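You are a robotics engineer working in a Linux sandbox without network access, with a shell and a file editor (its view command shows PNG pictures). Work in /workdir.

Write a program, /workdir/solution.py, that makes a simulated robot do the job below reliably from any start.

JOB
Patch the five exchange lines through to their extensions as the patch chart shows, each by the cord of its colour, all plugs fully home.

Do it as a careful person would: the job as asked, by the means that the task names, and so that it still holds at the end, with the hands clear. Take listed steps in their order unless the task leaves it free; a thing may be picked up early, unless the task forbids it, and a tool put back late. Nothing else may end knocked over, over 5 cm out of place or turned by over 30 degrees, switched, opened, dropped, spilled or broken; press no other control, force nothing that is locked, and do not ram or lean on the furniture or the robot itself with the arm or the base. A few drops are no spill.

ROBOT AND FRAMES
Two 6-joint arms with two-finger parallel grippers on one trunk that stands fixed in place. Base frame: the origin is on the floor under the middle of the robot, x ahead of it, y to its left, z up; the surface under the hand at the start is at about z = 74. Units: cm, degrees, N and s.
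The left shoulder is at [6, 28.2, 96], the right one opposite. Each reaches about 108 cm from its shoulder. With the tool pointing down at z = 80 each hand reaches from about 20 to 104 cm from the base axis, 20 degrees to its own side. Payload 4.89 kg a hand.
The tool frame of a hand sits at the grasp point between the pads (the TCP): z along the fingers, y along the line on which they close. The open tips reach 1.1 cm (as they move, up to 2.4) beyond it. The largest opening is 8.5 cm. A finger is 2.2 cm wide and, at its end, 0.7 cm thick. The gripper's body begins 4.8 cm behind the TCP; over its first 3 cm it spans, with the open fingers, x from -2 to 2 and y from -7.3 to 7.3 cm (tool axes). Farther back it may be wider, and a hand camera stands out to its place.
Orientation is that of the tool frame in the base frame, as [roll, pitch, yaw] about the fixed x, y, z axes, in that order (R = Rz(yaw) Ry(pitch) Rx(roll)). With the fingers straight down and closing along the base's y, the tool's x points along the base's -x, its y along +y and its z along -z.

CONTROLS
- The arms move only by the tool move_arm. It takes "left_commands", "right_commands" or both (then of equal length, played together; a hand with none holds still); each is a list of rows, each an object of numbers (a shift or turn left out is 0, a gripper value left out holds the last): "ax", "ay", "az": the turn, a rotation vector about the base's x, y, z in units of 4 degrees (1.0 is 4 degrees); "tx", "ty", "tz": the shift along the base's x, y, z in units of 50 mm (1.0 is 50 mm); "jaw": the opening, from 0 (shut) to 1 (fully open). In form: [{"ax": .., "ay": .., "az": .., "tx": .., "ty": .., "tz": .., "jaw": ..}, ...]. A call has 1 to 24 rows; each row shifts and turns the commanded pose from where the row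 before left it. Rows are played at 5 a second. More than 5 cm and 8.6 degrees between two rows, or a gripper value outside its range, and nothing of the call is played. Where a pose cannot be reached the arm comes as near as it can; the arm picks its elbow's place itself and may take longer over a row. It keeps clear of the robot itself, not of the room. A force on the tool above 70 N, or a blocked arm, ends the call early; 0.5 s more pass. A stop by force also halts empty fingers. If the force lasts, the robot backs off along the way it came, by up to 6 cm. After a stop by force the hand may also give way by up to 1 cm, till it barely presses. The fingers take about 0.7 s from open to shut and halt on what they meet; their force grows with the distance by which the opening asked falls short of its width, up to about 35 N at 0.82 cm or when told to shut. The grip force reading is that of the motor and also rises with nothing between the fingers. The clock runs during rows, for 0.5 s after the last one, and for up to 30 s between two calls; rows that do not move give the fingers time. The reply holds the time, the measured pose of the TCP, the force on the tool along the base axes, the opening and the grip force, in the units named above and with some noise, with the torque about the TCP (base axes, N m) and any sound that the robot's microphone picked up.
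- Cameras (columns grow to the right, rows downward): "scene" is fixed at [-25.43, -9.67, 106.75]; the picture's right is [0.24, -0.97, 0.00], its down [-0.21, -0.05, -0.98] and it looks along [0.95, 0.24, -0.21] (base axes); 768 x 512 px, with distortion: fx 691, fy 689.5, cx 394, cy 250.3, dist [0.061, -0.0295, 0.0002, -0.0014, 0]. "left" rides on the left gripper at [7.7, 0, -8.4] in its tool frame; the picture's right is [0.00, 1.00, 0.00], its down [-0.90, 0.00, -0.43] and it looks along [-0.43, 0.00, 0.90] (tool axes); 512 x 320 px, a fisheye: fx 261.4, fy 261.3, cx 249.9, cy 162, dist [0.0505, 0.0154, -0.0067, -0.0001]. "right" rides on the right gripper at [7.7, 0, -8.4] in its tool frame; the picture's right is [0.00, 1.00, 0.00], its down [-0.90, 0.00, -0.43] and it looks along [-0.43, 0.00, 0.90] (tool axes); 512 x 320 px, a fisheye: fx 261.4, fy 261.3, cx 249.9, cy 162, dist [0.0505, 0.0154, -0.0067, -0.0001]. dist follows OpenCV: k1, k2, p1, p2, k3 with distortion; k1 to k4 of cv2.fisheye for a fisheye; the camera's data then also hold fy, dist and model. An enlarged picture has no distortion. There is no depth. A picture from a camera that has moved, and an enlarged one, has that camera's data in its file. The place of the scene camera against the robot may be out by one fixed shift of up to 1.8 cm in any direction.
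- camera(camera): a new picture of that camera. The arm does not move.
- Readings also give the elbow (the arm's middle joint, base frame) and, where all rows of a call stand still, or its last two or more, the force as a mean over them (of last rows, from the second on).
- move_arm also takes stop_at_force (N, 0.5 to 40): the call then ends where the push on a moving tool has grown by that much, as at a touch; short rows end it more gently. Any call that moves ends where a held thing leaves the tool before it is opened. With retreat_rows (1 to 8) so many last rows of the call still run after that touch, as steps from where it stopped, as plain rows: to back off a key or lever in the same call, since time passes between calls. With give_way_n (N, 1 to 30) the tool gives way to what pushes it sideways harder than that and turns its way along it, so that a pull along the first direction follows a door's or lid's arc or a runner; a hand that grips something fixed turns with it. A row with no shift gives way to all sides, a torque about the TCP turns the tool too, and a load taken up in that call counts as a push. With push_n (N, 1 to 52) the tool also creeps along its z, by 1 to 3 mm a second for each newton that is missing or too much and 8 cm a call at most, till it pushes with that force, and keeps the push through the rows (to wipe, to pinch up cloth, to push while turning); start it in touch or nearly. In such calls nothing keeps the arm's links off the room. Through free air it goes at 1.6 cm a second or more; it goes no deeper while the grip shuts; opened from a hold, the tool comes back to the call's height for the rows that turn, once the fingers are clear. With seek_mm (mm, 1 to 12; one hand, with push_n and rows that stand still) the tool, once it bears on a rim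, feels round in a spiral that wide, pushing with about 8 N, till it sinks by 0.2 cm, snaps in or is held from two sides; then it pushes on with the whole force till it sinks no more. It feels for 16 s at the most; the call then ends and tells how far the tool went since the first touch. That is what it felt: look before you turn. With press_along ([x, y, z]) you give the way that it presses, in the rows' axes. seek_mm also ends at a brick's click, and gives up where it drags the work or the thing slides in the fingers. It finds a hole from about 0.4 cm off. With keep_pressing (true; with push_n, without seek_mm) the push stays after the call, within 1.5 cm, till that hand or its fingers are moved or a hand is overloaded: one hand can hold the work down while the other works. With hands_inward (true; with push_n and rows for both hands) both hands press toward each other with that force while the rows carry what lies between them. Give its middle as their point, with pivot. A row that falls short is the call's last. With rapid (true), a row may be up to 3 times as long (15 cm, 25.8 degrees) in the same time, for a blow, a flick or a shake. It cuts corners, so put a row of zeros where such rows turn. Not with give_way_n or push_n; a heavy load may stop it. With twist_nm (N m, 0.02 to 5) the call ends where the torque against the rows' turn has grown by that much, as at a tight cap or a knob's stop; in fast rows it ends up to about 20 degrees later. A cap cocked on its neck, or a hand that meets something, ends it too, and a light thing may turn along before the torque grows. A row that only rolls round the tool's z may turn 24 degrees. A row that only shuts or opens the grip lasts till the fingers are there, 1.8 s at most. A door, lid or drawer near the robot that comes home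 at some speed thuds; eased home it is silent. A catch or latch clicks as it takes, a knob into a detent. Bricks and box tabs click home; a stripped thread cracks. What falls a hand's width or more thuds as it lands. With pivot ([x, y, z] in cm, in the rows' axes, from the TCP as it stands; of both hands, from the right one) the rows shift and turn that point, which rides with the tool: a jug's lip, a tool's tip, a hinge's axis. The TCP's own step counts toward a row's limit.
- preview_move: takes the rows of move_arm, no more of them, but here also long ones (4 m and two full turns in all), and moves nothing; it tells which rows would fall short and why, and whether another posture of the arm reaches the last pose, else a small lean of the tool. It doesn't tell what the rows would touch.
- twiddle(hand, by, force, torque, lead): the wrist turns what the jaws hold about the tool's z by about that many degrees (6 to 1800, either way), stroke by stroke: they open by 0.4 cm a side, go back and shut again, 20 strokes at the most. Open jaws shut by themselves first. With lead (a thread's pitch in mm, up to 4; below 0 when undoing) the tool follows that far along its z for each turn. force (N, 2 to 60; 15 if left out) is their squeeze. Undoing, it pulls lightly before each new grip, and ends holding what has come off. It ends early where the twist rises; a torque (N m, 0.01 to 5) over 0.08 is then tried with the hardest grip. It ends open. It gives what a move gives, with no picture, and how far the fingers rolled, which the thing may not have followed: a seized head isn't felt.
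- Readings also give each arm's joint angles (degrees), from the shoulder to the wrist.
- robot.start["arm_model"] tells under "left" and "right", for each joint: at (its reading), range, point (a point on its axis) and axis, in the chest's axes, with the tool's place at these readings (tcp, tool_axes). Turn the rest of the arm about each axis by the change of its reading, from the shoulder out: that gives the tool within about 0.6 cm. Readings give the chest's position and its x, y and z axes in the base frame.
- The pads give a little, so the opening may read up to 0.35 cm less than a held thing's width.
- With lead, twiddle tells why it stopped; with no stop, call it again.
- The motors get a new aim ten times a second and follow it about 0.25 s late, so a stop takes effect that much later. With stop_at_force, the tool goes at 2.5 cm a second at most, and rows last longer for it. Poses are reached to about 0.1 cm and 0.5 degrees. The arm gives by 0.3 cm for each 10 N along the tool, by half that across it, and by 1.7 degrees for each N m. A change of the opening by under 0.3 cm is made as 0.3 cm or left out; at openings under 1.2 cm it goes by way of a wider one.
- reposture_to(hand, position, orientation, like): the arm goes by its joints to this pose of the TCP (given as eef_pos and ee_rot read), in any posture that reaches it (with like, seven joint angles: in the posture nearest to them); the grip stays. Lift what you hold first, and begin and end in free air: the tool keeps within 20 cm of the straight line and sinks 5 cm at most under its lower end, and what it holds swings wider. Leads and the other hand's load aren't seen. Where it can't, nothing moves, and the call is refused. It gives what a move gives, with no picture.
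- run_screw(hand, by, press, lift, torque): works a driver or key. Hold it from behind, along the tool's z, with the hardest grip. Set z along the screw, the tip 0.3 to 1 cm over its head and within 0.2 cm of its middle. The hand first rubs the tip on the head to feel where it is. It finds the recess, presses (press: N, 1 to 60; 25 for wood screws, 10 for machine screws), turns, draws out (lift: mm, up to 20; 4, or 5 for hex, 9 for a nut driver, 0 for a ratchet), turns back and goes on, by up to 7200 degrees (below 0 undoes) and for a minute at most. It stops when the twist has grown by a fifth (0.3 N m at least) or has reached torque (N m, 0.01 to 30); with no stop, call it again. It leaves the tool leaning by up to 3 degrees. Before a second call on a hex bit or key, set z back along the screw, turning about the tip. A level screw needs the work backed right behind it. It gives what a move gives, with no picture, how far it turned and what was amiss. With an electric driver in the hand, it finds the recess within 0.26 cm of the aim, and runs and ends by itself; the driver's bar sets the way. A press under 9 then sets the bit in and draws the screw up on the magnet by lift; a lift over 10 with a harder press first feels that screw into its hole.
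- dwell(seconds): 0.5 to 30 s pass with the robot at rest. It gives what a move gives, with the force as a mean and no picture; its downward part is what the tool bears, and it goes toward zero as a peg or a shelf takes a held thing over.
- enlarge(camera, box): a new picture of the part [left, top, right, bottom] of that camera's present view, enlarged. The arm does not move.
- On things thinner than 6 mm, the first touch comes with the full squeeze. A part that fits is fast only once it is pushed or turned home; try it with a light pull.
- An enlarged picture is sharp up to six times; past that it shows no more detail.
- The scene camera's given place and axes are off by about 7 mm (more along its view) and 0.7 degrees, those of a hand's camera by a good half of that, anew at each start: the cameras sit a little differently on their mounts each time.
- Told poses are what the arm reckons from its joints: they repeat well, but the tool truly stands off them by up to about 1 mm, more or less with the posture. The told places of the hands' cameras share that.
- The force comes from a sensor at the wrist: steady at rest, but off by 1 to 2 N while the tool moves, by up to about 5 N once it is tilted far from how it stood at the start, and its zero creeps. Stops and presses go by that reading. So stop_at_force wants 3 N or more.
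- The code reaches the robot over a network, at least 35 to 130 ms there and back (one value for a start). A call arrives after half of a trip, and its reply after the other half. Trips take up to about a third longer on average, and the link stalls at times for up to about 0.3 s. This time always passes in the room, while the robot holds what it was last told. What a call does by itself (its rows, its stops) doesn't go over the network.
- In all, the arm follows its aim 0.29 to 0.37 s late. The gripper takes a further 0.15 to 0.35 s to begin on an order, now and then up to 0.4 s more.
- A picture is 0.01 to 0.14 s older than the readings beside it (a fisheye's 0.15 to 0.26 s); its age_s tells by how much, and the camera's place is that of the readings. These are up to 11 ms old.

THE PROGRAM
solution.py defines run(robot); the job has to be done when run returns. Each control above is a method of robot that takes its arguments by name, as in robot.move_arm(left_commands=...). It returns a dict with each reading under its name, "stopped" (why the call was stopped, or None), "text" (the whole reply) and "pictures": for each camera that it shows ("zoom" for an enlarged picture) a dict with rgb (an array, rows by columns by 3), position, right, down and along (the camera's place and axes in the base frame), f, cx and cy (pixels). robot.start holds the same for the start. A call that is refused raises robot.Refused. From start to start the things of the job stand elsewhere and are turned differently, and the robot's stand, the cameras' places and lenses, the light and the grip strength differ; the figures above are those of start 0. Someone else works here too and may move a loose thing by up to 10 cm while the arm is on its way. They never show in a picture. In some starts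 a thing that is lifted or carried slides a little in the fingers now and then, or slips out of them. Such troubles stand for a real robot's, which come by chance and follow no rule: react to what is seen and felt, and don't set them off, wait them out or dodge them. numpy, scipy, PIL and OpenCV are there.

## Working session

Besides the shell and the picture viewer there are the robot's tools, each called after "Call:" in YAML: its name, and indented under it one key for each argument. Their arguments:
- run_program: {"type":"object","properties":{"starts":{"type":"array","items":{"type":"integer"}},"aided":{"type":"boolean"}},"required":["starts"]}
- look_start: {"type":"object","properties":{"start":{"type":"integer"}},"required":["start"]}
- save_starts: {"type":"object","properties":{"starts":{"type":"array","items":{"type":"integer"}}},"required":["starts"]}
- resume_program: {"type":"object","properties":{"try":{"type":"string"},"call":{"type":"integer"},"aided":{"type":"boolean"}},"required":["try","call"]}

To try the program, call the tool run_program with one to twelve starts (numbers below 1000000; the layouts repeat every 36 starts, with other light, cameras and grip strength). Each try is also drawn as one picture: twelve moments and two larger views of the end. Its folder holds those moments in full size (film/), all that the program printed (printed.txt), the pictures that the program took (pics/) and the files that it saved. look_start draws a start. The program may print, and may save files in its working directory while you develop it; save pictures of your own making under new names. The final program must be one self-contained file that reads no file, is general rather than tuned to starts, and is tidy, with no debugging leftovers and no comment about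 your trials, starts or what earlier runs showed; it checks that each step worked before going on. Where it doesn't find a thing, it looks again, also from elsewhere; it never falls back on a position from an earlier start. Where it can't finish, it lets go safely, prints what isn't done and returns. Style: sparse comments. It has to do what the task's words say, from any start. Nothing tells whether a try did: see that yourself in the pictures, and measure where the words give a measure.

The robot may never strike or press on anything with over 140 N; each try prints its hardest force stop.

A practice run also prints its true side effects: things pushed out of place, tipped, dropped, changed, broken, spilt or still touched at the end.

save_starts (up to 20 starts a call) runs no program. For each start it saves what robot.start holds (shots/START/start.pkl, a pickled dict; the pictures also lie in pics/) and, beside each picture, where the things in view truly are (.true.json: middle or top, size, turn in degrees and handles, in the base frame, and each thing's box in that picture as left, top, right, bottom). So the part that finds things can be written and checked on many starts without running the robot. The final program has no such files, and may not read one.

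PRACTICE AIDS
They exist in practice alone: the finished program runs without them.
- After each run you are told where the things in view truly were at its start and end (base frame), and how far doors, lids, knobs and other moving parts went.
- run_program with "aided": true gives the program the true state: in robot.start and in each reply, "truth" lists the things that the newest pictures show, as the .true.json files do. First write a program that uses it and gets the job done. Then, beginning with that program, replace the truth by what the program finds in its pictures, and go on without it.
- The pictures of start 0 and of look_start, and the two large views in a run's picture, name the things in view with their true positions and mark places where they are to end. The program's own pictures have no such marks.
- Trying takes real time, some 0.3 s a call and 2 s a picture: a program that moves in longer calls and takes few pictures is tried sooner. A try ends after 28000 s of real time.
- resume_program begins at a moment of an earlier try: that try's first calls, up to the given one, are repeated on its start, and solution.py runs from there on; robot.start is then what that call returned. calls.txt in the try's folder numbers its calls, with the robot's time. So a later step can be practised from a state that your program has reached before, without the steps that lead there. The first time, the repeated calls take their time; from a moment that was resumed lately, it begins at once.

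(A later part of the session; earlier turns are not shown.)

```bash
cd /workdir && cat src/c_plugs.py src/d_arm.py
```

```text
@dataclass
class Plug:
    colour: str
    centre: np.ndarray
    yaw: float
    score: float

    def point(self, a, b=0.0):
        return plug_points(self.centre, self.yaw, a, b)


def plug_points(centre, yaw, a, b):
    """Points a along and b to the left of a level plug; all arguments broadcast."""
    cos, sin = np.cos(np.radians(yaw)), np.sin(np.radians(yaw))
    return centre + np.stack(np.broadcast_arrays(a * cos - b * sin, a * sin + b * cos, 0.0), -1)


def plug_radius(a):
    return np.interp(a, [BOOT_END, BOOT - 0.01, BOOT, SHOULDER, SHOULDER + 0.01, TIP],
                     [0.28, BOOT_RADIUS, BARREL_RADIUS, BARREL_RADIUS, 0.32, 0.32])


def materials(rgb):
    """How much each pixel looks like each cord's colour, a black boot or a brass collar; the table is white."""
    r, g, b = np.moveaxis(rgb, -1, 0)
    light = (r + g + b) / 3 + 0.02
    red, yellow = (r - g) / light, (g - b) / light
    warm, vivid = ramp(red - 0.7 * np.maximum(yellow, 0), 0.06, 0.18), ramp(r + red, 1.35, 1.6)
    return {'brown': warm * (1 - vivid), 'orange': warm * vivid,
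            'blue': ramp((b - np.maximum(r, g)) / light, 0.15, 0.4),
            'green': ramp((g - np.maximum(r, b)) / light, 0.12, 0.4),
            'grey': ramp(np.ptp(rgb, axis=-1) / light, 0.25, 0.12) * ramp(light, 0.4, 0.55),
            'boot': ramp(rgb.max(-1), 0.55, 0.38),
            'brass': ramp(yellow - 0.8 * abs(red), 0.04, 0.18) * ramp(red, -0.1, 0)}


class Plan:
    """The table from above, at the height of a lying plug's axis."""

    def __init__(self, views, field, box, step, white=None):
        self.field, self.step, self.corner = field, step, np.array([box[0], box[2]])
        self.u, self.v = grid(*box, step)
        self.points = field.world(self.u, self.v, BARREL_RADIUS)
        self.white, tiles = white, [view.sample(self.points) for view in views]
        self.blocked = (abs(self.u) < FIELD_HALF + 0.3) & (self.v < 0.3)
        rgb = self.balance(tiles)
        self.seen = np.isfinite(rgb[..., 0])
        self.rgb = np.nan_to_num(rgb, nan=1.0)
        self.layers = {name: layer * ~self.blocked for name, layer in materials(self.rgb).items()}
        tint = (self.rgb[..., 2] - self.rgb[..., 0]) / (self.rgb.mean(-1) + 0.02)
        near_blue = ndimage.maximum_filter(self.layers['blue'], 1 + 2 * round(0.25 / step)) > 0.2
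        plain = (self.layers['grey'] > 0.95) & ~near_blue
        tint = self.blur(tint * plain, 0.13) / (self.blur(plain, 0.13) + 0.1)
        self.layers['slate'] = ramp(tint, 0.018, 0.038)
        self.layers['strand'] = sum(self.layers[name] for name in TONES if name != 'grey')

    def balance(self, tiles):
        """Joins the tiles, and scales them so that the bare table is white."""
        joined = tiles[0]
        for tile in tiles[1:]:
            shared = np.isfinite(joined + tile).all(-1)
            if shared.sum() > 500:
                tile = tile * np.median(joined[shared].sum(-1) / (tile[shared].sum(-1) + 1))
            joined = np.where(np.isfinite(joined), joined, tile)
        table = np.isfinite(joined[..., 0]) & ~self.blocked
        if self.white is None:
            table &= (abs(self.u) < FIELD_HALF) & (self.v < 30)
            self.white = np.median(joined[table], 0)
        joined = joined / self.white
        light = joined.mean(-1)
        table &= (np.ptp(joined, axis=-1) < 0.1 * light) & (light > 0.5)
        return np.float32(joined / (np.median(light[table]) if table.any() else 1))

    def blur(self, layer, sigma):
        return cv2.GaussianBlur(np.float32(layer), (0, 0), sigma / self.step)

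    def at(self, layer, points):
        cells = (self.field.local(points)[..., :2] - self.corner) / self.step
        layer = self.layers[layer] if isinstance(layer, str) else np.float32(layer)
        return ndimage.map_coordinates(layer, [cells[..., 1], cells[..., 0]], order=1)

    def plug_score(self, colour, centre, yaw):
        """How well plugs at these poses explain the picture, from 0 to 1."""
        def mean(layer, a, b):
            a, b = (x.ravel() for x in np.meshgrid(a, b))
            points = plug_points(centre[..., None, :], np.asarray(yaw)[..., None], a, b)
            return self.at(layer, points).mean(-1)

        along, across = np.linspace(BOOT + 0.15, COLLAR - 0.15, 8), [-0.55, -0.25, 0.25, 0.55]
        barrel = mean(colour, along, across)
        if colour == 'grey':
            barrel = barrel * (0.6 + 0.4 * mean('slate', along, across))
        else:
            barrel = barrel + 0.3 * (mean('strand', along, across) - barrel) - 0.4 * mean(colour, along, [-0.9, 0.9])
        along = np.linspace(BOOT_END + 0.15, BOOT - 0.15, 4)
        boot = mean('boot', along, [-0.22, 0, 0.22]) - mean('boot', along, [-0.9, 0.9])
        across = [-0.5, -0.25, 0, 0.25, 0.5]
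        collar = mean('brass', [0.93, 1.05], across) - mean('brass', [0.4, 1.7], across)
        return np.maximum(barrel, 0) * (0.15 + 0.5 * boot + 0.35 * collar)

    def refine(self, plug):
        def pose(change):
            return plug.point(*change[:2]), plug.yaw + 10 * change[2]

        change, least = descend(lambda change: -self.plug_score(plug.colour, *pose(change)), [0.15, 0.15, 0.3])
        return Plug(plug.colour, *pose(change), -least)

    def spots(self, layer):
        contrast = self.blur(self.layers[layer], 0.25) - self.blur(self.layers[layer], 0.9)
        tops = (contrast == ndimage.maximum_filter(contrast, int(0.7 / self.step))) & (contrast > 0.1)
        return self.points[tops][np.argsort(-contrast[tops])[:60]]

    def find_plugs(self):
        """The plugs in view, found from their boots and collars."""
        yaws = np.arange(0.0, 360, 6)
        centres = np.concatenate([plug_points(self.spots(layer)[:, None], yaws, -a, 0)
                                  for layer, a in (('boot', -3.4), ('brass', 1.0))])
        found = []
        for colour in TONES:
            scores = self.plug_score(colour, centres, yaws)
            for row in np.argsort(-scores.max(1))[:8]:
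                column = scores[row].argmax()
                if scores[row, column] > 0.2:
                    found.append(self.refine(Plug(colour, centres[row, column], yaws[column], 0)))
        plugs = []
        for plug in sorted(found, key=lambda plug: 0.25 * (plug.colour == 'grey') - plug.score):
            taken = any(np.linalg.norm(plug.point(a) - other.point(a)) < 0.8 for other in plugs for a in (-3.4, -1, 1))
            if plug.score > (0.45 if plug.colour == 'grey' else 0.3) and not taken:
                plugs.append(plug)
        return plugs

    def plug_mask(self, plug, margin):
        offset = self.points - plug.centre
        a, b = offset @ heading(plug.yaw), offset @ heading(plug.yaw + 90)
        radius = np.maximum(plug_radius(a - margin), plug_radius(a + margin))
        return (abs(a) < TIP + margin) & (abs(b) < radius + margin)

    def clutter(self, plugs, own=None):
        """Where anything lies on the table, but for one plug and the start of its cord."""
        taken = np.maximum.reduce([self.layers[name] for name in ('strand', 'slate', 'boot')]) > 0.5
        for plug in plugs:
            taken |= self.plug_mask(plug, 0.05)
        if own is not None:
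            foreign = sum(self.layers[name] for name in TONES if name not in ('grey', own.colour))
            foreign = ndimage.binary_opening(foreign > 0.7, iterations=max(1, round(0.12 / self.step)))
            taken &= ~self.plug_mask(own, 0.22) | foreign
        return np.float32(taken)

    def area(self, mask, centre, yaw, back, front, half):
        """How many square cm of a mask lie in a rectangle along a heading."""
        a, b = (x.ravel() for x in grid(back, front, -half, half, 0.15))
        points = plug_points(centre[..., None, :], yaw, a, b)
        return self.at(mask, points).mean(-1) * (front - back) * 2 * half


@dataclass
class Hold:
    """How a plug sits in the fingers: its middle in the tool's frame, and how far its tip is raised."""
    centre: np.ndarray
    pitch: float = 0.0

    def point(self, a, above=0.0, aside=0.0):
        cos, sin = np.cos(np.radians(self.pitch)), np.sin(np.radians(self.pitch))
        return self.centre + np.stack(np.broadcast_arrays(above * sin - a * cos, aside, -a * sin - above * cos), -1)


def strongest_step(profile, width):
    """Where a profile rises the most, and by how much."""
    rise = np.correlate(profile, np.r_[-np.ones(width), 0, np.ones(width)] / width, 'same')
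    rise[:width] = rise[-width:] = 0
    return int(np.argmax(rise)), rise.max()


def measure_hold(view, white, position, axes, hold):
    """The hold that best agrees with the former one and with where the boot and the collar now appear."""
    eye = (view.position - position) @ axes
    marks = []
    for layer, sign, place, radius, width in (('boot', -1, BOOT, BOOT_RADIUS, 15), ('brass', 1, COLLAR, 0.7, 10)):
        a, b = grid(place - 1.8, place + 1.8, -0.16, 0.16, 0.02)
        rgb = np.nan_to_num(view.sample(position + hold.point(a, radius, b) @ axes.T) / white, nan=1)
        profile = materials(rgb)[layer].mean(0)
        index, rise = strongest_step(sign * profile, width)
        log('mark', layer, round(a[0, index] - place, 2), round(rise, 2))  #DEV
        if rise < 0.35:
            raise Trouble('the plug is not seen in the fingers')
        marks.append((place, radius, hold.point(a[0, index], radius) - eye))

    def changed(change):
        return Hold(hold.centre + [change[0], 0, change[1]], hold.pitch + change[2])

    def errors(change):
        misses = [np.cross(changed(change).point(place, radius) - eye, ray)[1] / np.linalg.norm(ray)
                  for place, radius, ray in marks]
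        return np.r_[np.array(misses) / 0.03, change / [0.4, 0.15, 3.0]]

    return changed(least_squares(errors, np.zeros(3)).x)


def measure_gap(view, white, field, u):
    """How far the plug in a jack stands out from home, by its boot or its collar; None if neither shows."""
    gaps = []
    for layer, sign, place, radius, width in (('boot', 1, BOOT, BOOT_RADIUS, 15), ('brass', -1, COLLAR, 0.7, 10)):
        v, du = grid(HOME - place - 0.8, HOME - place + 3, -0.16, 0.16, 0.02)
        rgb = np.nan_to_num(view.sample(field.world(u + du, v, JACK_HEIGHT + radius)) / white, nan=1)
        index, rise = strongest_step(sign * materials(rgb)[layer].mean(0), width)
        log('gapmark', layer, round(v[0, index] + place - HOME, 2), round(rise, 2))  #DEV
        if rise > 0.5:
            gaps.append(v[0, index] + place - HOME)
    return np.mean(gaps) if gaps else None


class Arm:
    """One arm, steered by the position of its grasp point and by the yaw and lean of its hand."""

    def __init__(self, robot, side):
        self.robot, self.side, self.reply = robot, side, robot.start
        self.yaw, self.lean, self.mount = 0.0, 0.0, np.zeros(6)
        self.yaw, self.lean = self.attitude()
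        self.heard = ''

    def read(self, name):
        return np.array(self.reply[f'{self.side}_{name}'], float)

    @property
    def position(self):
        return self.read('eef_pos')

    @property
    def axes(self):
        return Rotation.from_euler('xyz', self.read('ee_rot'), degrees=True).as_matrix()

    @property
    def opening(self):
        return float(self.read('gripper_width'))

    @property
    def force(self):
        return self.read('wrist_force')

    def attitude(self):
        _, y, z = self.axes.T
        yaw = self.yaw + wrap(np.degrees(np.arctan2(-y[0], y[1])) - self.yaw)
        return yaw, np.degrees(np.arctan2(z @ heading(yaw), -z[2]))

    def play(self, rows, **options):
        """True if all the rows were played."""
        for first in range(0, len(rows), 24):
            self.reply = self.robot.move_arm(**{f'{self.side}_commands': rows[first:first + 24]}, **options)
            self.heard += self.reply['text']
            if self.reply['stopped']:
                self.yaw, self.lean = self.attitude()
                return False
        return True

    def move(self, position, yaw=None, lean=None, opening=None, guard=None, step=4.5, rest=2):
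        """Goes straight to a pose; False if a force, over the guard if one is given, stopped it."""
        start = np.array(self.attitude())
        end = np.array([self.yaw if yaw is None else yaw, self.lean if lean is None else lean], float)
        skew = Rotation.from_matrix(self.axes @ tool_axes(*start).T).as_rotvec(degrees=True)
        shift = position - self.position
        turn = np.linalg.norm(end - start) + np.linalg.norm(skew)
        count = int(max(1, np.ceil(np.linalg.norm(shift) / step), np.ceil(turn / 8)))
        poses = [Rotation.from_rotvec(skew * (1 - t), degrees=True)
                 * Rotation.from_matrix(tool_axes(*(start + t * (end - start)))) for t in np.linspace(0, 1, count + 1)]
        rows = []
        for before, after in zip(poses, poses[1:]):
            values = np.r_[shift / count / 5, (after * before.inv()).as_rotvec(degrees=True) / 4]
            rows.append(dict(zip(('tx', 'ty', 'tz', 'ax', 'ay', 'az'), values.tolist())))
        if opening is not None:
            rows[0]['jaw'] = opening / FULL_OPENING
        self.yaw, self.lean = end
        return self.play(rows + [{'tx': 0.0}] * rest, **({'stop_at_force': guard} if guard else {}))

    def settle(self, position, tolerance):
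        """Takes out what a move has left of an error."""
        for _ in range(3):
            if np.linalg.norm(position - self.position) > tolerance:
                self.move(position)

    def grip(self, opening):
        self.play([{'jaw': opening / FULL_OPENING}] + [{'tx': 0.0}] * 2)

    def rise(self, z, **options):
        return self.position[2] > z - 0.5 or self.move(np.r_[self.position[:2], z], **options)

    def aim(self, eye, yaw, lean):
        """Takes the camera to a place, with the fingers open wide and out of its way."""
        goal = eye - tool_axes(yaw, lean) @ CAMERA_MOUNT
        if not self.move(goal, yaw, lean, FULL_OPENING, rest=3):
            raise Trouble('the arm was stopped on its way')

    def picture(self):
        return View(self.robot.camera(camera=self.side)['pictures'][self.side], self.mount)

    def zoom(self, column, row, half):
        column, row = np.clip(column, half, 512 - half), np.clip(row, half, 320 - half)
        box = [int(column - half), int(row - half), int(column + half), int(row + half)]
        return View(self.robot.enlarge(camera=self.side, box=box)['pictures']['zoom'], self.mount)

    def zoom_at(self, point, half):
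        x, y, z = ((point - self.position) @ self.axes - CAMERA_MOUNT) @ CAMERA_AXES - self.mount[:3]
        radius = np.hypot(x, y) + 1e-9
        angle = np.arctan2(radius, z)
        scale = 261 * angle * (1 + 0.05 * angle ** 2) / radius
        return self.zoom(250 + x * scale, 162 + y * scale, half)
```

```bash
cd /workdir && cat src/e_job.py
```

```text
@dataclass
class Grasp:
    """Places along a plug: where the fingers come down, how wide, where they shut, and how far they back out."""
    landing: float
    opening: float
    place: float
    retreat: float
    cost: float


class Job:
    def __init__(self, robot):
        self.robot, self.arm = robot, Arm(robot, 'left')
        self.field = self.top = self.plan = self.white = None
        self.chart, self.placed, self.plugs = {}, {}, []
        self.failures = {colour: 0 for colour in TONES}

    # Getting to know the place

    def park_other_arm(self):
        other = Arm(self.robot, 'right')
        other.rise(TABLE_Z + 40)
        other.move(np.array([42, -48, TABLE_Z + 40]), 0, 0)
        self.arm.reply = other.reply

    def find_field(self):
        self.arm.rise(TABLE_Z + 40)
        self.arm.mount = np.zeros(6)
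        for x, y, yaw in ((46, 14, -45), (45, 0, 0), (42, -10, -45), (45, 28, 0), (45, 10, 45), (40, 20, -45)):
            try:
                self.arm.aim(np.array([x, y, TABLE_Z + 50]), yaw, 5)
                view = self.arm.picture()
                field, quality = search_field([view], view.position + 25 * heading(yaw), TABLE_Z)
                log('search', field.origin, field.yaw, quality)  #DEV
                if quality > 0.62:
                    return self.study_field(Field(*field.origin, wrap(field.yaw)))
            except Trouble as trouble:
                log('trouble', trouble)  #DEV
                self.arm.rise(TABLE_Z + 40)
        raise Trouble('the jack field was not found')

    def study_field(self, field):
        views = []
        for u, turn, lean, distance, tilt in ((0, 0, -10, 34, 32), (-13, -30, 5, 28, 40), (-13, 40, 25, 26, 50),
                                              (0, 0, 45, 26, 62), (13, -40, 25, 26, 50), (13, 30, 5, 28, 40)):
            target = field.world(u, 0, JACK_HEIGHT)
            self.arm.aim(target - distance * tool_axes(field.yaw + turn, tilt)[:, 2], field.yaw + turn, lean)
            views.append(self.arm.zoom_at(target, 85))
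        self.field, self.arm.mount = calibrate(views, field)
        log('field', self.field.origin, self.field.yaw, self.arm.mount)  #DEV
        u, v = grid(-22.5, 22.5, -4.2, -0.2, 0.1)
        top = cv2.GaussianBlur(sample_all(views, self.field.world(u, v, FIELD_TOP)), (0, 0), 0.7)
        self.top, self.labels = (u, v, opponent(top)), jack_labels(views, self.field)

    def find_chart(self):
        for u, height, turn, lean in ((0, 38, 0, 50), (-10, 30, 0, 56), (10, 30, 0, 56), (0, 38, 40, 50), (0, 38, -40, 50)):
            self.arm.aim(self.field.world(u, 22, height), self.field.yaw + turn, lean)
            for column in (250, 330, 170):
                try:
                    self.chart = read_chart(self.arm.zoom(column, 140, 135).rgb, self.labels)
                    return
                except Trouble:
                    continue
        raise Trouble('the patch chart could not be read')

    def survey(self):
        """Looks at the whole table: where the field now stands, and where the loose plugs lie."""
        for _ in range(3):
            self.arm.rise(self.field.origin[2] + 14)
            self.arm.aim(self.field.world(0, 20, 60), self.field.yaw, -9)
            views = [self.arm.zoom(column, row, 72) for column in (250, 128, 372) for row in (72, 180)]
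            field, quality = align_top(views, self.field, *self.top)
            log('survey', self.field.local(field.origin), round(field.yaw - self.field.yaw, 2), round(quality, 2))  #DEV
            if quality > 0.8:
                break
            field, quality = search_field([self.arm.picture()], self.field.origin, self.field.origin[2])
            if quality > 0.62:
                self.field = Field(*field.origin, wrap(field.yaw))
            else:
                self.find_field()
        else:
            raise Trouble('the jack field was lost from view')
        self.field = field
        self.plan = Plan(views, field, (-44, 44, -8, 42), 0.1)
        self.white = self.plan.white
        self.plugs = self.loose_plugs(self.plan, views[0])
        keep('survey', self.plan, self.plugs)  #DEV

    def loose_plugs(self, plan, view):
        boots = self.field.world(*np.meshgrid([JACKS[jack] for jack in self.placed], np.arange(4.5, 7, 0.4)), JACK_HEIGHT)
        plugs = plan.find_plugs()
        for boot, colour in zip(boots.transpose(1, 0, 2), self.placed.values()):
            seen = view.onto(boot, self.field.origin[2] + BARREL_RADIUS)
            plugs = [plug for plug in plugs if plug.colour not in (colour, 'grey')
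                     or np.linalg.norm(plug.point(-3.4) - seen, axis=1).min() > 0.5]
        return plugs

    # Choosing

    def open_jacks(self, colour):
        return [jack for jack in self.chart[colour] if jack not in self.placed]

    def candidates(self):
        """(plug, jack) pairs, best first: plugged cords should come to hang over as few loose plugs as may be."""
        def side(plug):
            return self.field.local(plug.centre)[0]

        def covered(order):
            total = 0
            for index, colour in enumerate(order):
                left, right = sorted(JACKS[jack] for jack in self.chart[colour])
                total += sum(ramp(min(side(plug) - left, right - side(plug)), -4, 0)
                             for plug in self.plugs if plug.colour in order[index + 1:])
                total += 10 * index * (len(self.open_jacks(colour)) == 1)
            return total

        pairs = []
        for colour in min(permutations(c for c in self.chart if self.open_jacks(c)), key=covered):
            jacks = self.open_jacks(colour)
            plugs = sorted((plug for plug in self.plugs if plug.colour == colour), key=lambda plug: -plug.score)
            plugs = plugs[:len(jacks)]
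            if plugs:
                middle = np.mean([side(plug) for plug in plugs])
                far = max(jacks, key=lambda jack: abs(JACKS[jack] - middle))
                pairs += [(plug, far) for plug in sorted(plugs, key=lambda plug: abs(side(plug) - JACKS[far]))]
        return pairs

    def hand_yaw(self, yaw):
        """That heading within the wrist's range, or None."""
        turn = wrap(yaw - self.field.yaw - 30) + 30
        return self.field.yaw + turn if -125 < turn < 190 else None

    def hand_fits(self, point, yaw):
        """Whether the hand, with its fingertips on the table there, clears the field and the plugs in it."""
        outline = np.array([(2.4, 6), (2.4, -6), (-2.4, 6), (-2.4, -6), (0, 6), (0, -6), (2.4, 0), (-10, 3), (-10, -3)])
        u, v, _ = self.field.local(plug_points(point, yaw, *outline.T)).T
        if ((abs(u) < FIELD_HALF + 0.5) & (v < 0.3)).any():
            return False
        for jack in self.placed:
            offset = self.field.world(JACKS[jack], np.linspace(0, 5.4, 7), 0) - point
            if ((abs(offset @ heading(yaw)) < 1.8) & (abs(offset @ heading(yaw + 90)) < 3.8)).any():
                return False
        return True

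    def plan_grasp(self, plan, plug, others):
        """The fingers come down astride a free part of the plug, and from there slide to its barrel."""
        if self.hand_yaw(plug.yaw) is None:
            return None
        clutter = plan.clutter(others, plug)
        options = []
        for landing in (-1.4, -1.1, -1.7, -0.8, -2.0, -0.3, 0.3, 0.9, 1.6, 2.4, 3.0, 3.6, 4.2):
            place = landing if landing < -0.5 else -1.1
            if not (self.hand_fits(plug.point(landing), plug.yaw) and self.hand_fits(plug.point(place), plug.yaw)):
                continue
            snug = 2.0 if landing < 2.3 else 1.4
            for opening in (2.4, snug):
                hit = plan.area(clutter, plug.centre, plug.yaw, landing - 1.25, landing + 1.25, opening / 2 + 0.85)
                swept = plan.area(clutter, plug.centre, plug.yaw, place - 1.2, landing + 1.2, 1.9)
                cost = 4 * hit + 0.1 * swept + 0.03 * abs(landing + 1.4) + 0.1 * (opening < 2.4) + 0.1 * (landing > place)
                options.append(Grasp(landing, opening, place, 0.0, float(cost)))
        if not options:
            return None
        grasp = min(options, key=lambda option: option.cost)
        over = [a for a in np.arange(grasp.landing + 1, TIP + 0.6, 0.3)
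                if plan.area(clutter, plug.centre, plug.yaw, a, a + 0.3, 1.0) > 0.08]
        grasp.retreat = TIP + 1.0 - min(over) if over else 0.0
        return grasp

    def choose(self):
        options = []
        for rank, (plug, jack) in enumerate(self.candidates()):
            grasp = self.plan_grasp(self.plan, plug, [other for other in self.plugs if other is not plug])
            log('option', plug.colour, self.field.local(plug.centre)[:2], round(wrap(plug.yaw - self.field.yaw)), jack, grasp and round(grasp.cost, 2))  #DEV
            if grasp:
                options.append((max(grasp.cost, 1.5) + 0.5 * rank + 0.7 * self.failures[plug.colour], plug, jack))
        if not options:
            raise Trouble('no plug can be taken')
        return min(options, key=lambda option: option[0])[1:]

    # Handling a plug

    def look_closely(self, plug):
        """The plug as it lies now, seen from right above, and how to take it."""
        yaw = self.hand_yaw(plug.yaw)
        self.arm.aim(plug.centre + 24 * UP, yaw, -15)
        view = self.arm.zoom_at(plug.centre, 95)
        u, v, _ = self.field.local(plug.centre)
        plan = Plan([view], self.field, (u - 9, u + 9, v - 9, v + 9), 0.05, self.white)
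        plugs = self.loose_plugs(plan, view)
        keep('look', plan, plugs)  #DEV
        same = [other for other in plugs if other.colour == plug.colour
                and np.linalg.norm(other.centre - plug.centre) < 1.2]
        if not same:
            raise Trouble('the plug is no longer there')
        others = [other for other in plugs + self.plugs if np.linalg.norm(other.centre - plug.centre) > 1.2]
        grasp = self.plan_grasp(plan, same[0], others)
        keep('clutter', plan, same, plan.clutter(others, same[0]))  #DEV
        log('grasp', grasp)  #DEV
        if grasp is None:
            raise Trouble('the plug cannot be taken there')
        return same[0], grasp

    def pick(self, plug, grasp):
        arm, low = self.arm, (GRASP_HEIGHT - BARREL_RADIUS) * UP
        landing = plug.point(grasp.landing) + low
        arm.move(landing + 11 * UP, self.hand_yaw(plug.yaw), 0, grasp.opening)
        arm.move(landing + 5.5 * UP)
        arm.settle(landing + 5.5 * UP, 0.1)
        arm.move(landing + 1.5 * UP, guard=5, step=1.0, rest=1)
        arm.move(landing, guard=5, step=0.3)
        log('down', self.field.local(arm.position) - self.field.local(landing), arm.force, arm.reply['stopped'])  #DEV
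        if arm.position[2] > landing[2] + 0.45:
            raise Trouble('something is in the way of the fingers')
        if grasp.landing != grasp.place:
            arm.grip(2.2)
            arm.move(np.r_[plug.point(grasp.place)[:2], arm.position[2]], guard=6, step=0.5)
        arm.grip(0)
        log('shut', arm.opening, arm.force)  #DEV
        if not 1.2 < arm.opening < 1.53:
            raise Trouble('the fingers did not shut on the barrel alone')
        hold = Hold((plug.centre - arm.position) @ arm.axes * [1, 0, 1], -arm.attitude()[1])
        if grasp.retreat:
            arm.move(arm.position - grasp.retreat * heading(plug.yaw) + 0.3 * UP, guard=8, step=1.0)
        return hold

    def carry(self, position, yaw=None, lean=None):
        free = self.arm.move(position, yaw, lean, guard=8, step=2.0, rest=1)
        log('carry', self.field.local(self.arm.position), self.arm.force, self.arm.opening, self.arm.reply['stopped'])  #DEV
        if self.arm.opening < 1.1:
            raise Trouble('the plug slipped out')
        if not free:
            raise Trouble('the cord is caught')

    def bring(self, jack, hold):
        """Carries the plug over the other cords to just in front of a jack."""
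        field = self.field
        u, v, _ = field.local(self.arm.position)
        self.carry(field.world(u, v, CARRY_HEIGHT))
        if v < 9:
            self.carry(field.world(u, 10, CARRY_HEIGHT))
        self.carry(field.world(JACKS[jack], 9, CARRY_HEIGHT), field.yaw, 0)
        self.carry(self.hand_for(hold, field.world(JACKS[jack], 2.2, JACK_HEIGHT)), field.yaw, -hold.pitch)

    def hand_for(self, hold, tip):
        return tip - tool_axes(self.field.yaw, -hold.pitch) @ hold.point(TIP)

    def depth(self, hold):
        """How far the tip is behind the field's face."""
        return -self.field.local(self.arm.position + self.arm.axes @ hold.point(TIP))[1]

    def enter(self, jack, hold):
        """Lines the tip up with the jack by eye and feels it in."""
        arm, ahead = self.arm, heading(self.field.yaw)
        arm.play([{'tx': 0.0}] * 2)
        view = arm.zoom_at(arm.position + arm.axes @ hold.point(-1), 65)
        truth_hold('prior', arm, hold)  #DEV
        hold = measure_hold(view, self.white, arm.position, arm.axes, hold)
        truth_hold('seen', arm, hold)  #DEV
        view = arm.zoom_at(self.field.world(JACKS[jack], 0, JACK_HEIGHT), 43)
        target, quality = find_jack(view, self.field, JACKS[jack], 0.6)
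        log('ring', self.field.local(target) - [JACKS[jack], 0, JACK_HEIGHT], round(quality, 2))  #DEV
        if quality < 0.55:
            raise Trouble('the jack is not seen')
        if abs(hold.pitch) > 15:
            raise Trouble('the plug sits askew in the fingers')
        for attempt in range(3):
            start = self.hand_for(hold, target - 0.7 * ahead)
            arm.move(start, self.field.yaw, -hold.pitch, guard=10, step=1.0)
            arm.settle(start, 0.06)
            rest = arm.force
            if attempt == 2:
                arm.play([{'tx': 0.0}] * 2, push_n=12, seek_mm=4, press_along=ahead.tolist())
            else:
                arm.move(arm.position + 2.4 * ahead, guard=5, step=0.2, rest=0)
            log('enter', round(self.depth(hold), 2), self.field.local(self.field.origin + arm.force - rest), arm.reply['stopped'])  #DEV
            if self.depth(hold) > 0.8:
                return hold
            # Where the tip met the face tells how far from the camera it really is.
            ray = hold.point(TIP) - CAMERA_MOUNT
            late = self.depth(hold) - 0.02 * ((rest - arm.force) @ ahead)
            hold = Hold(hold.centre - ray * np.clip(late, -1, 1) / (arm.axes @ ray @ ahead) * [1, 0, 1], hold.pitch)
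            arm.move(arm.position - 0.8 * ahead)
        raise Trouble('the plug did not find the jack')

    def press_home(self, hold):
        """Pushes harder step by step, so that the loose field bears no more than it has to."""
        arm, ahead = self.arm, heading(self.field.yaw)
        arm.heard = ''
        for force in (16, 22, 28, 34, 40):
            left = TIP - HOME - self.depth(hold)
            arm.move(arm.position + (left + 0.2 + 0.03 * force) * ahead, guard=force, step=0.15, rest=0)
            log('push', force, round(self.depth(hold), 2), self.field.local(self.field.origin + arm.force), 'snap' in arm.heard, arm.opening, bool(arm.reply['stopped']))  #DEV
            if 'snap' in arm.heard:
                break
        arm.move(arm.position - 0.015 * max(-arm.force @ ahead, 0) * ahead)
        log('eased', round(self.depth(hold), 2), self.field.local(self.field.origin + arm.force))  #DEV
        return 'snap' in arm.heard

    def let_go(self):
        self.arm.grip(max(2.3, self.arm.opening + 0.7))
        self.arm.rise(self.field.origin[2] + 14)

    def lay_down(self):
        """Puts down whatever the fingers hold, away from the face, and leaves it."""
        arm = self.arm
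        u, v, w = self.field.local(arm.position)
        if 0.1 < arm.opening < 2.1 and w > GRASP_HEIGHT + 1.5:
            if v < 12 and abs(u) < FIELD_HALF + 4:
                arm.move(self.field.world(u, 12, w), guard=8, step=1.0)
            arm.move(np.r_[arm.position[:2], self.field.origin[2] + GRASP_HEIGHT + 0.2], lean=0, guard=5, step=0.5)
        self.let_go()

    def patch(self, plug, jack):
        try:
            hold = self.pick(*self.look_closely(plug))
            self.bring(jack, hold)
            self.press_home(self.enter(jack, hold))
            self.placed[jack] = plug.colour
            self.let_go()
        except Trouble as trouble:
            log('TROUBLE', trouble)  #DEV
            self.failures[plug.colour] += 1
            self.lay_down()

    def inspect(self):
        """{jack: how far its plug is from home}; jacks that turn out to be empty are struck off."""
        gaps = {}
        for group in ('ABC', '12345', 'DEF'):
            self.arm.aim(self.field.world(np.mean([JACKS[jack] for jack in group]), 10, 28), self.field.yaw, -10)
            for jack in group:
                if jack in self.placed:
                    view = self.arm.zoom_at(self.field.world(JACKS[jack], 3, JACK_HEIGHT), 50)
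                    gaps[jack] = measure_gap(view, self.white, self.field, JACKS[jack])
                    log('gap', jack, gaps[jack], find_jack(view, self.field, JACKS[jack], 0.3)[1])  #DEV
        return gaps

    def work(self):
        self.park_other_arm()
        self.find_field()
        self.find_chart()
        log(self.chart)  #DEV
        for _ in range(18):
            self.survey()
            if len(self.placed) == 10:
                break
            plug, jack = self.choose()
            log('==', plug.colour, jack)  #DEV
            self.patch(plug, jack)
        self.inspect()


def run(robot):
    job = Job(robot)
    try:
        job.work()
    except Trouble as trouble:
        print(trouble)
    print(len(job.placed), job.failures)
```

```bash
cd /workdir && cat dev/suffix.py dev/S.py dev/lib.py dev/viz.py dev/ms.py dev/mk.py dev/t11.py dev/t12.py build.py; ls runs; ls runs/008_start3 | head -50
```

```text
import pickle, traceback
np.set_printoptions(precision=2, suppress=True, linewidth=200)
_S = {'truth': [], 'n': 0, 'clock': 0, 'k': 0, 'rec': []}
def log(*a):
    with open('log.txt', 'a') as f: print('%d %.0f' % (_S['n'], _S['clock']), *a, file=f)
def keep(tag, plan, plugs=(), extra=None):
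    im = np.clip(plan.rgb*150, 0, 255).astype(np.uint8)
    if extra is not None: im = np.clip(im*(1-.4*extra[..., None])+extra[..., None]*np.array([100, 0, 100]), 0, 255).astype(np.uint8)
    px = lambda P: tuple(((plan.field.local(P)[:2]-plan.corner)/plan.step).round().astype(int).tolist())
    for p in plugs:
        cv2.arrowedLine(im, px(p.point(BOOT)), px(p.point(TIP)), (255, 0, 0), 1, cv2.LINE_AA)
        cv2.putText(im, '%s%.2f' % (p.colour[:2] if p.colour != 'grey' else 'gy', p.score), px(p.point(TIP+.5)), 0, .5, (0, 0, 0), 1, cv2.LINE_AA)
    cv2.imwrite('k%04d_%s.jpg' % (_S['n'], tag), im[..., ::-1])
def truth_hold(tag, arm, hold):
    P = [t for t in _S['truth'] or [] if t['name'] == 'jack plug']
    c = arm.position+arm.axes@hold.centre
    if not P: return log('hold', tag, hold.centre, round(hold.pitch, 1))
    t = min(P, key=lambda t: np.linalg.norm(t['centre']-c))
    log('hold', tag, hold.centre, round(hold.pitch, 1), 'true', (t['centre']-arm.position)@arm.axes, t['tilt'], t['foot_top_z'], round((t['yaw']-arm.attitude()[0]) % 180-90, 1))
class _Robot:
    def __init__(s, robot): s.r = robot; s.start = robot.start; s.Refused = robot.Refused
    def __getattr__(s, name):
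        def call(**kw):
            res = getattr(s.r, name)(**kw)
            _S['n'] += 1; _S['clock'] = res.get('clock', _S['clock'])
            if res.get('pictures'): _S['truth'] = res.get('truth')
            d = dict(res); d['pictures'] = {k: {a: b for a, b in p.items() if a != 'rgb'} for k, p in (res.get('pictures') or {}).items()}
            with open('calls.pkl', 'ab') as f: pickle.dump((name, kw, d), f)
            for l in res['text'].split('\n'):
                if 'heard' in l and 'snap' not in l: log('HEARD', l)
            return res
        return call
_run = run
def run(robot):
    with open('calls.pkl', 'ab') as f: pickle.dump(('start', {}, {k: v for k, v in robot.start.items() if k != 'pictures'}), f)
    try: _run(_Robot(robot))
    except Exception:
        log(traceback.format_exc()); raise
# imports the parts of the program for offline tests
import glob
def log(*a): print(*a)
def keep(*a, **k): pass
for _f in sorted(glob.glob('/workdir/src/*.py')):
    exec(compile(open(_f).read(), _f, 'exec'))
np.set_printoptions(precision=2,suppress=True,linewidth=170)
import numpy as np, json, cv2, glob, pickle
from PIL import Image
def load(path):
    d=json.load(open(path.replace('.png','.json')))
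    d={k:(np.array(v) if isinstance(v,list) else v) for k,v in d.items()}
    d['rgb']=np.array(Image.open(path).convert('RGB'))
    return d
def project(p,P):
    Q=np.asarray(P,float)-p['position']
    x,y,z=Q@p['right'],Q@p['down'],Q@p['along']
    m=p.get('model')
    if m=='fisheye':
        r=np.hypot(x,y)+1e-12; t=np.arctan2(r,z); k=p['dist']
        s=t*(1+k[0]*t**2+k[1]*t**4+k[2]*t**6+k[3]*t**8)/r
        a,b=x*s,y*s
    else:
        a,b=x/z,y/z
        if m=='radial':
            k=p['dist'];r2=a*a+b*b;g=1+k[0]*r2+k[1]*r2**2+k[4]*r2**3
            a,b=a*g+2*k[2]*a*b+k[3]*(r2+2*a*a),b*g+k[2]*(r2+2*b*b)+2*k[3]*a*b
    return np.stack([p['cx']+p['f']*a,p['cy']+p.get('fy',p['f'])*b],-1)
def rect(p,o,u,v,ur,vr,res):
    U,V=np.meshgrid(np.arange(ur[0],ur[1],res),np.arange(vr[0],vr[1],res))
    px=project(p,o+U[...,None]*u+V[...,None]*v).astype(np.float32)
    return cv2.remap(p['rgb'],px[...,0],px[...,1],cv2.INTER_CUBIC)
def save(im,name): Image.fromarray(np.ascontiguousarray(im)).save('/workdir/view/'+name+'.png')
def montage(ims,cols,name):
    h=max(i.shape[0] for i in ims);w=max(i.shape[1] for i in ims)
    M=np.zeros((h*((len(ims)+cols-1)//cols),w*cols,3),np.uint8)
    for k,i in enumerate(ims):
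        if i.ndim==2: i=np.dstack([i]*3)
        M[k//cols*h:k//cols*h+i.shape[0],k%cols*w:k%cols*w+i.shape[1]]=i
    save(M,name)
def rundir(run):
    r,s=run.split('_');return glob.glob(f'/workdir/runs/{int(r):03d}_start{s}')[0]
def calls(run):
    """list of (name, kw, reply); index = call number; picture calls get reply['png']"""
    d=rundir(run);out=[]
    with open(d+'/calls.pkl','rb') as f:
        while True:
            try: out.append(pickle.load(f))
            except EOFError: break
    fs=sorted([f for f in glob.glob(d+'/pics/*.png') if not f.split('/')[-1].startswith('000_')],key=lambda f:int(f.split('/')[-1].split('_')[0]))
    P=[c for c in out if c[2].get('pictures')]
    for c,f in zip(P,fs[-len(P):]): c[2]['png']=f
    return out
def picture(c):
    p=dict(list(c[2]['pictures'].values())[0]);p['rgb']=np.array(Image.open(c[2]['png']).convert('RGB'));return p
from S import *
def draw(plan,plugs=(),scale=1,extra=None):
    im=np.clip(plan.rgb*150,0,255).astype(np.uint8)
    if extra is not None: im=np.clip(im*(1-.5*extra[...,None])+extra[...,None]*np.array([127,0,127]),0,255).astype(np.uint8)
    im=cv2.resize(im,None,fx=scale,fy=scale,interpolation=cv2.INTER_AREA)
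    px=lambda P:tuple(((plan.field.local(P)[:2]-plan.corner)/plan.step*scale).round().astype(int).tolist())
    for p in plugs:
        cv2.arrowedLine(im,px(p.point(BOOT)),px(p.point(TIP)),(255,0,0),1,cv2.LINE_AA)
        cv2.putText(im,'%s%.2f'%(p.colour[:2] if p.colour!='grey' else 'gy',p.score),px(p.point(TIP+.5)),0,.35,(0,0,0),1,cv2.LINE_AA)
    return im
# survey montage, cropped: python ms.py cols run:from:to ...
import sys,os
from lib import *
cols=int(sys.argv[1]);ims=[]
for a in sys.argv[2:]:
    run,*sl=a.split(':');d=rundir(run)
    for f in sorted(glob.glob(f'{d}/k*_survey.jpg'))[slice(*[int(x) if x else None for x in (sl+['',''])[:2]])]:
        im=np.array(Image.open(f).convert('RGB'))[30:470,100:800]
        k=1900/cols/im.shape[1];im=cv2.resize(im,None,fx=k,fy=k,interpolation=cv2.INTER_AREA)
        cv2.putText(im,run+':'+str(int(os.path.basename(f)[1:5])),(4,im.shape[0]-6),0,0.55,(255,0,0),2);ims.append(im)
montage(ims,cols,'a')
# montage: python mk.py cols size run:spec ... ; spec = call numbers (pics) or k-tags
import sys,os
from lib import *
cols,sz=int(sys.argv[1]),int(sys.argv[2]);ims=[]
for a in sys.argv[3:]:
    run,spec=a.split(':');r,s=run.split('_');d=glob.glob(f'/workdir/runs/{int(r):03d}_start{s}')[0]
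    for w in spec.split(','):
        if w.isdigit(): fs=[calls(run)[int(w)][2]['png']]
        elif w[0]=='k': fs=sorted(glob.glob(f'{d}/k{int(w[1:]):04d}_*.jpg'))
        else:
            tag,*sl=w.split('/');fs=sorted(glob.glob(f'{d}/k*_{tag}.jpg'))
            if sl: fs=fs[slice(*[int(x) if x else None for x in (sl+[''])[:2]])]
        for f in fs:
            im=np.array(Image.open(f).convert('RGB'))
            if f.endswith('png'): im=im[::-1,::-1]
            k=sz/im.shape[1];im=cv2.resize(im,None,fx=k,fy=k,interpolation=cv2.INTER_AREA)
            cv2.putText(im,s+':'+os.path.basename(f)[:5].strip('k_'),(4,16),0,0.55,(255,0,0),2);ims.append(im)
montage(ims,cols,'a')
from S import *
import lib,re
ims=[]
for run,n in (('8_22',319),('8_5',367),('8_5',237),('8_31',239),('8_0',331),('8_0',38)):
    C=lib.calls(run)
    while not C[n][2].get('png'): n+=1
    ims.append(cv2.resize(lib.picture(C[n])['rgb'][::-1,::-1],(320,320),interpolation=cv2.INTER_AREA))
lib.montage(ims,6,'a')
from S import *
import lib,re,sys
num=lambda s:[float(x) for x in re.findall(r'-?\d+\.?\d*',s)]
def ax(r): return Rotation.from_euler('xyz',r['left_ee_rot'],degrees=True).as_matrix()
rows=[]
for s in (0,1,2,3,5,12,22,31):
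    run=f'8_{s}';C=lib.calls(run);L=open(lib.rundir(run)+'/log.txt').read().split('\n')
    f=num([l for l in L if ' field ' in l][0]);F=Field(*f[2:6])
    T=[t for c in C[:20] for t in c[2].get('truth') or [] if t['name']=='jack field'][0]
    dF=np.array(T['centre'])-F.world(0,-5.5,4.4);dF=dF@F.axes
    for i,l in enumerate(L):
        if '==' in l: jack=l.split()[-1]
        if 'hold seen' in l and 'enter' in L[i+2]:
            b=num(l);ring=num(L[i+1])[2:5];e=num(L[i+2]);n=int(e[0])
            h=Hold(np.array(b[2:5]),b[5]);r=C[n][2];r0=C[n-1][2]
            tgt=np.array([JACKS[jack],0,4.2])+ring
            tip=lambda r:F.local(np.array(r['left_eef_pos'])+ax(r)@h.point(TIP))-tgt
            d=(np.array(b[6:9])-h.centre)
            rows.append([s,n,e[2],*tip(r0)[[0,2]],*tip(r)[[0,2]],d[1],-d[2]-dF[2]+ring[2],ring[0],ring[2],b[5],90-b[9]])
R=np.array(rows);print('s n depth start(u,w) end(u,w) dy dw ring(u,w) pitch tilt');ok=R[:,2]>.8
print(np.percentile(R[ok,2:],[2,25,50,75,98],axis=0));print(R[~ok])
import glob, sys
s=''.join(open(f).read() for f in sorted(glob.glob('/workdir/src/*.py')))
if sys.argv[1]=='final': s=''.join(l for l in s.splitlines(True) if '#DEV' not in l)
else: s+=open('/workdir/dev/suffix.py').read()+''.join(open(f).read() for f in sys.argv[2:])
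compile(s,'solution.py','exec'); open('/workdir/solution.py','w').write(s); print(len(s.splitlines()),'lines')
003_start0
004_start0
005_start0
005_start12
005_start3
006_start0
006_start17
006_start21
006_start22
006_start26
006_start31
006_start33
006_start5
007_start12
007_start26
008_start0
008_start1
008_start12
008_start2
008_start22
008_start3
008_start31
008_start5
calls.pkl
calls.txt
film
film.png
k0026_survey.jpg
k0028_clutter.jpg
k0028_look.jpg
k0054_survey.jpg
k0056_clutter.jpg
k0056_look.jpg
k0082_survey.jpg
k0084_clutter.jpg
k0084_look.jpg
k0108_survey.jpg
k0110_clutter.jpg
k0110_look.jpg
k0135_survey.jpg
k0137_clutter.jpg
k0137_look.jpg
k0155_survey.jpg
k0157_clutter.jpg
k0157_look.jpg
k0177_survey.jpg
k0179_clutter.jpg
k0179_look.jpg
k0206_survey.jpg
k0208_clutter.jpg
k0208_look.jpg
k0233_survey.jpg
k0235_clutter.jpg
k0235_look.jpg
k0261_survey.jpg
k0263_clutter.jpg
k0263_look.jpg
k0287_survey.jpg
k0289_clutter.jpg
k0289_look.jpg
k0307_survey.jpg
k0309_clutter.jpg
k0309_look.jpg
k0328_survey.jpg
k0330_clutter.jpg
k0330_look.jpg
k0357_survey.jpg
k0359_clutter.jpg
k0359_look.jpg
k0385_survey.jpg
log.txt
pics
printed.txt
```

View /workdir/start0/pics/000_scene.png

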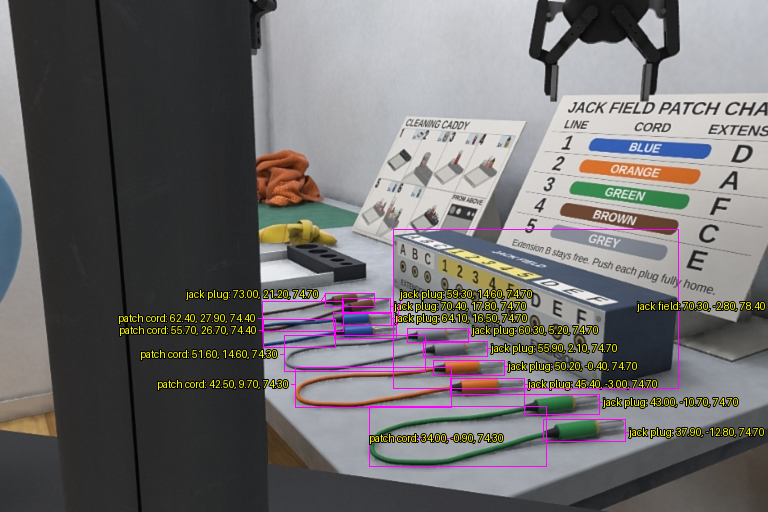

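```bash
cd /workdir/dev && python ms.py 4 8_3 && cp ../view/a.png ../view/b.png && python ms.py 4 8_0:0:1 8_1:0:1 8_2:0:1 8_3:0:1 8_5:0:1 8_12:0:1 8_22:0:1 8_31:0:1 7_26:0:1
```

```text
(no output)
```

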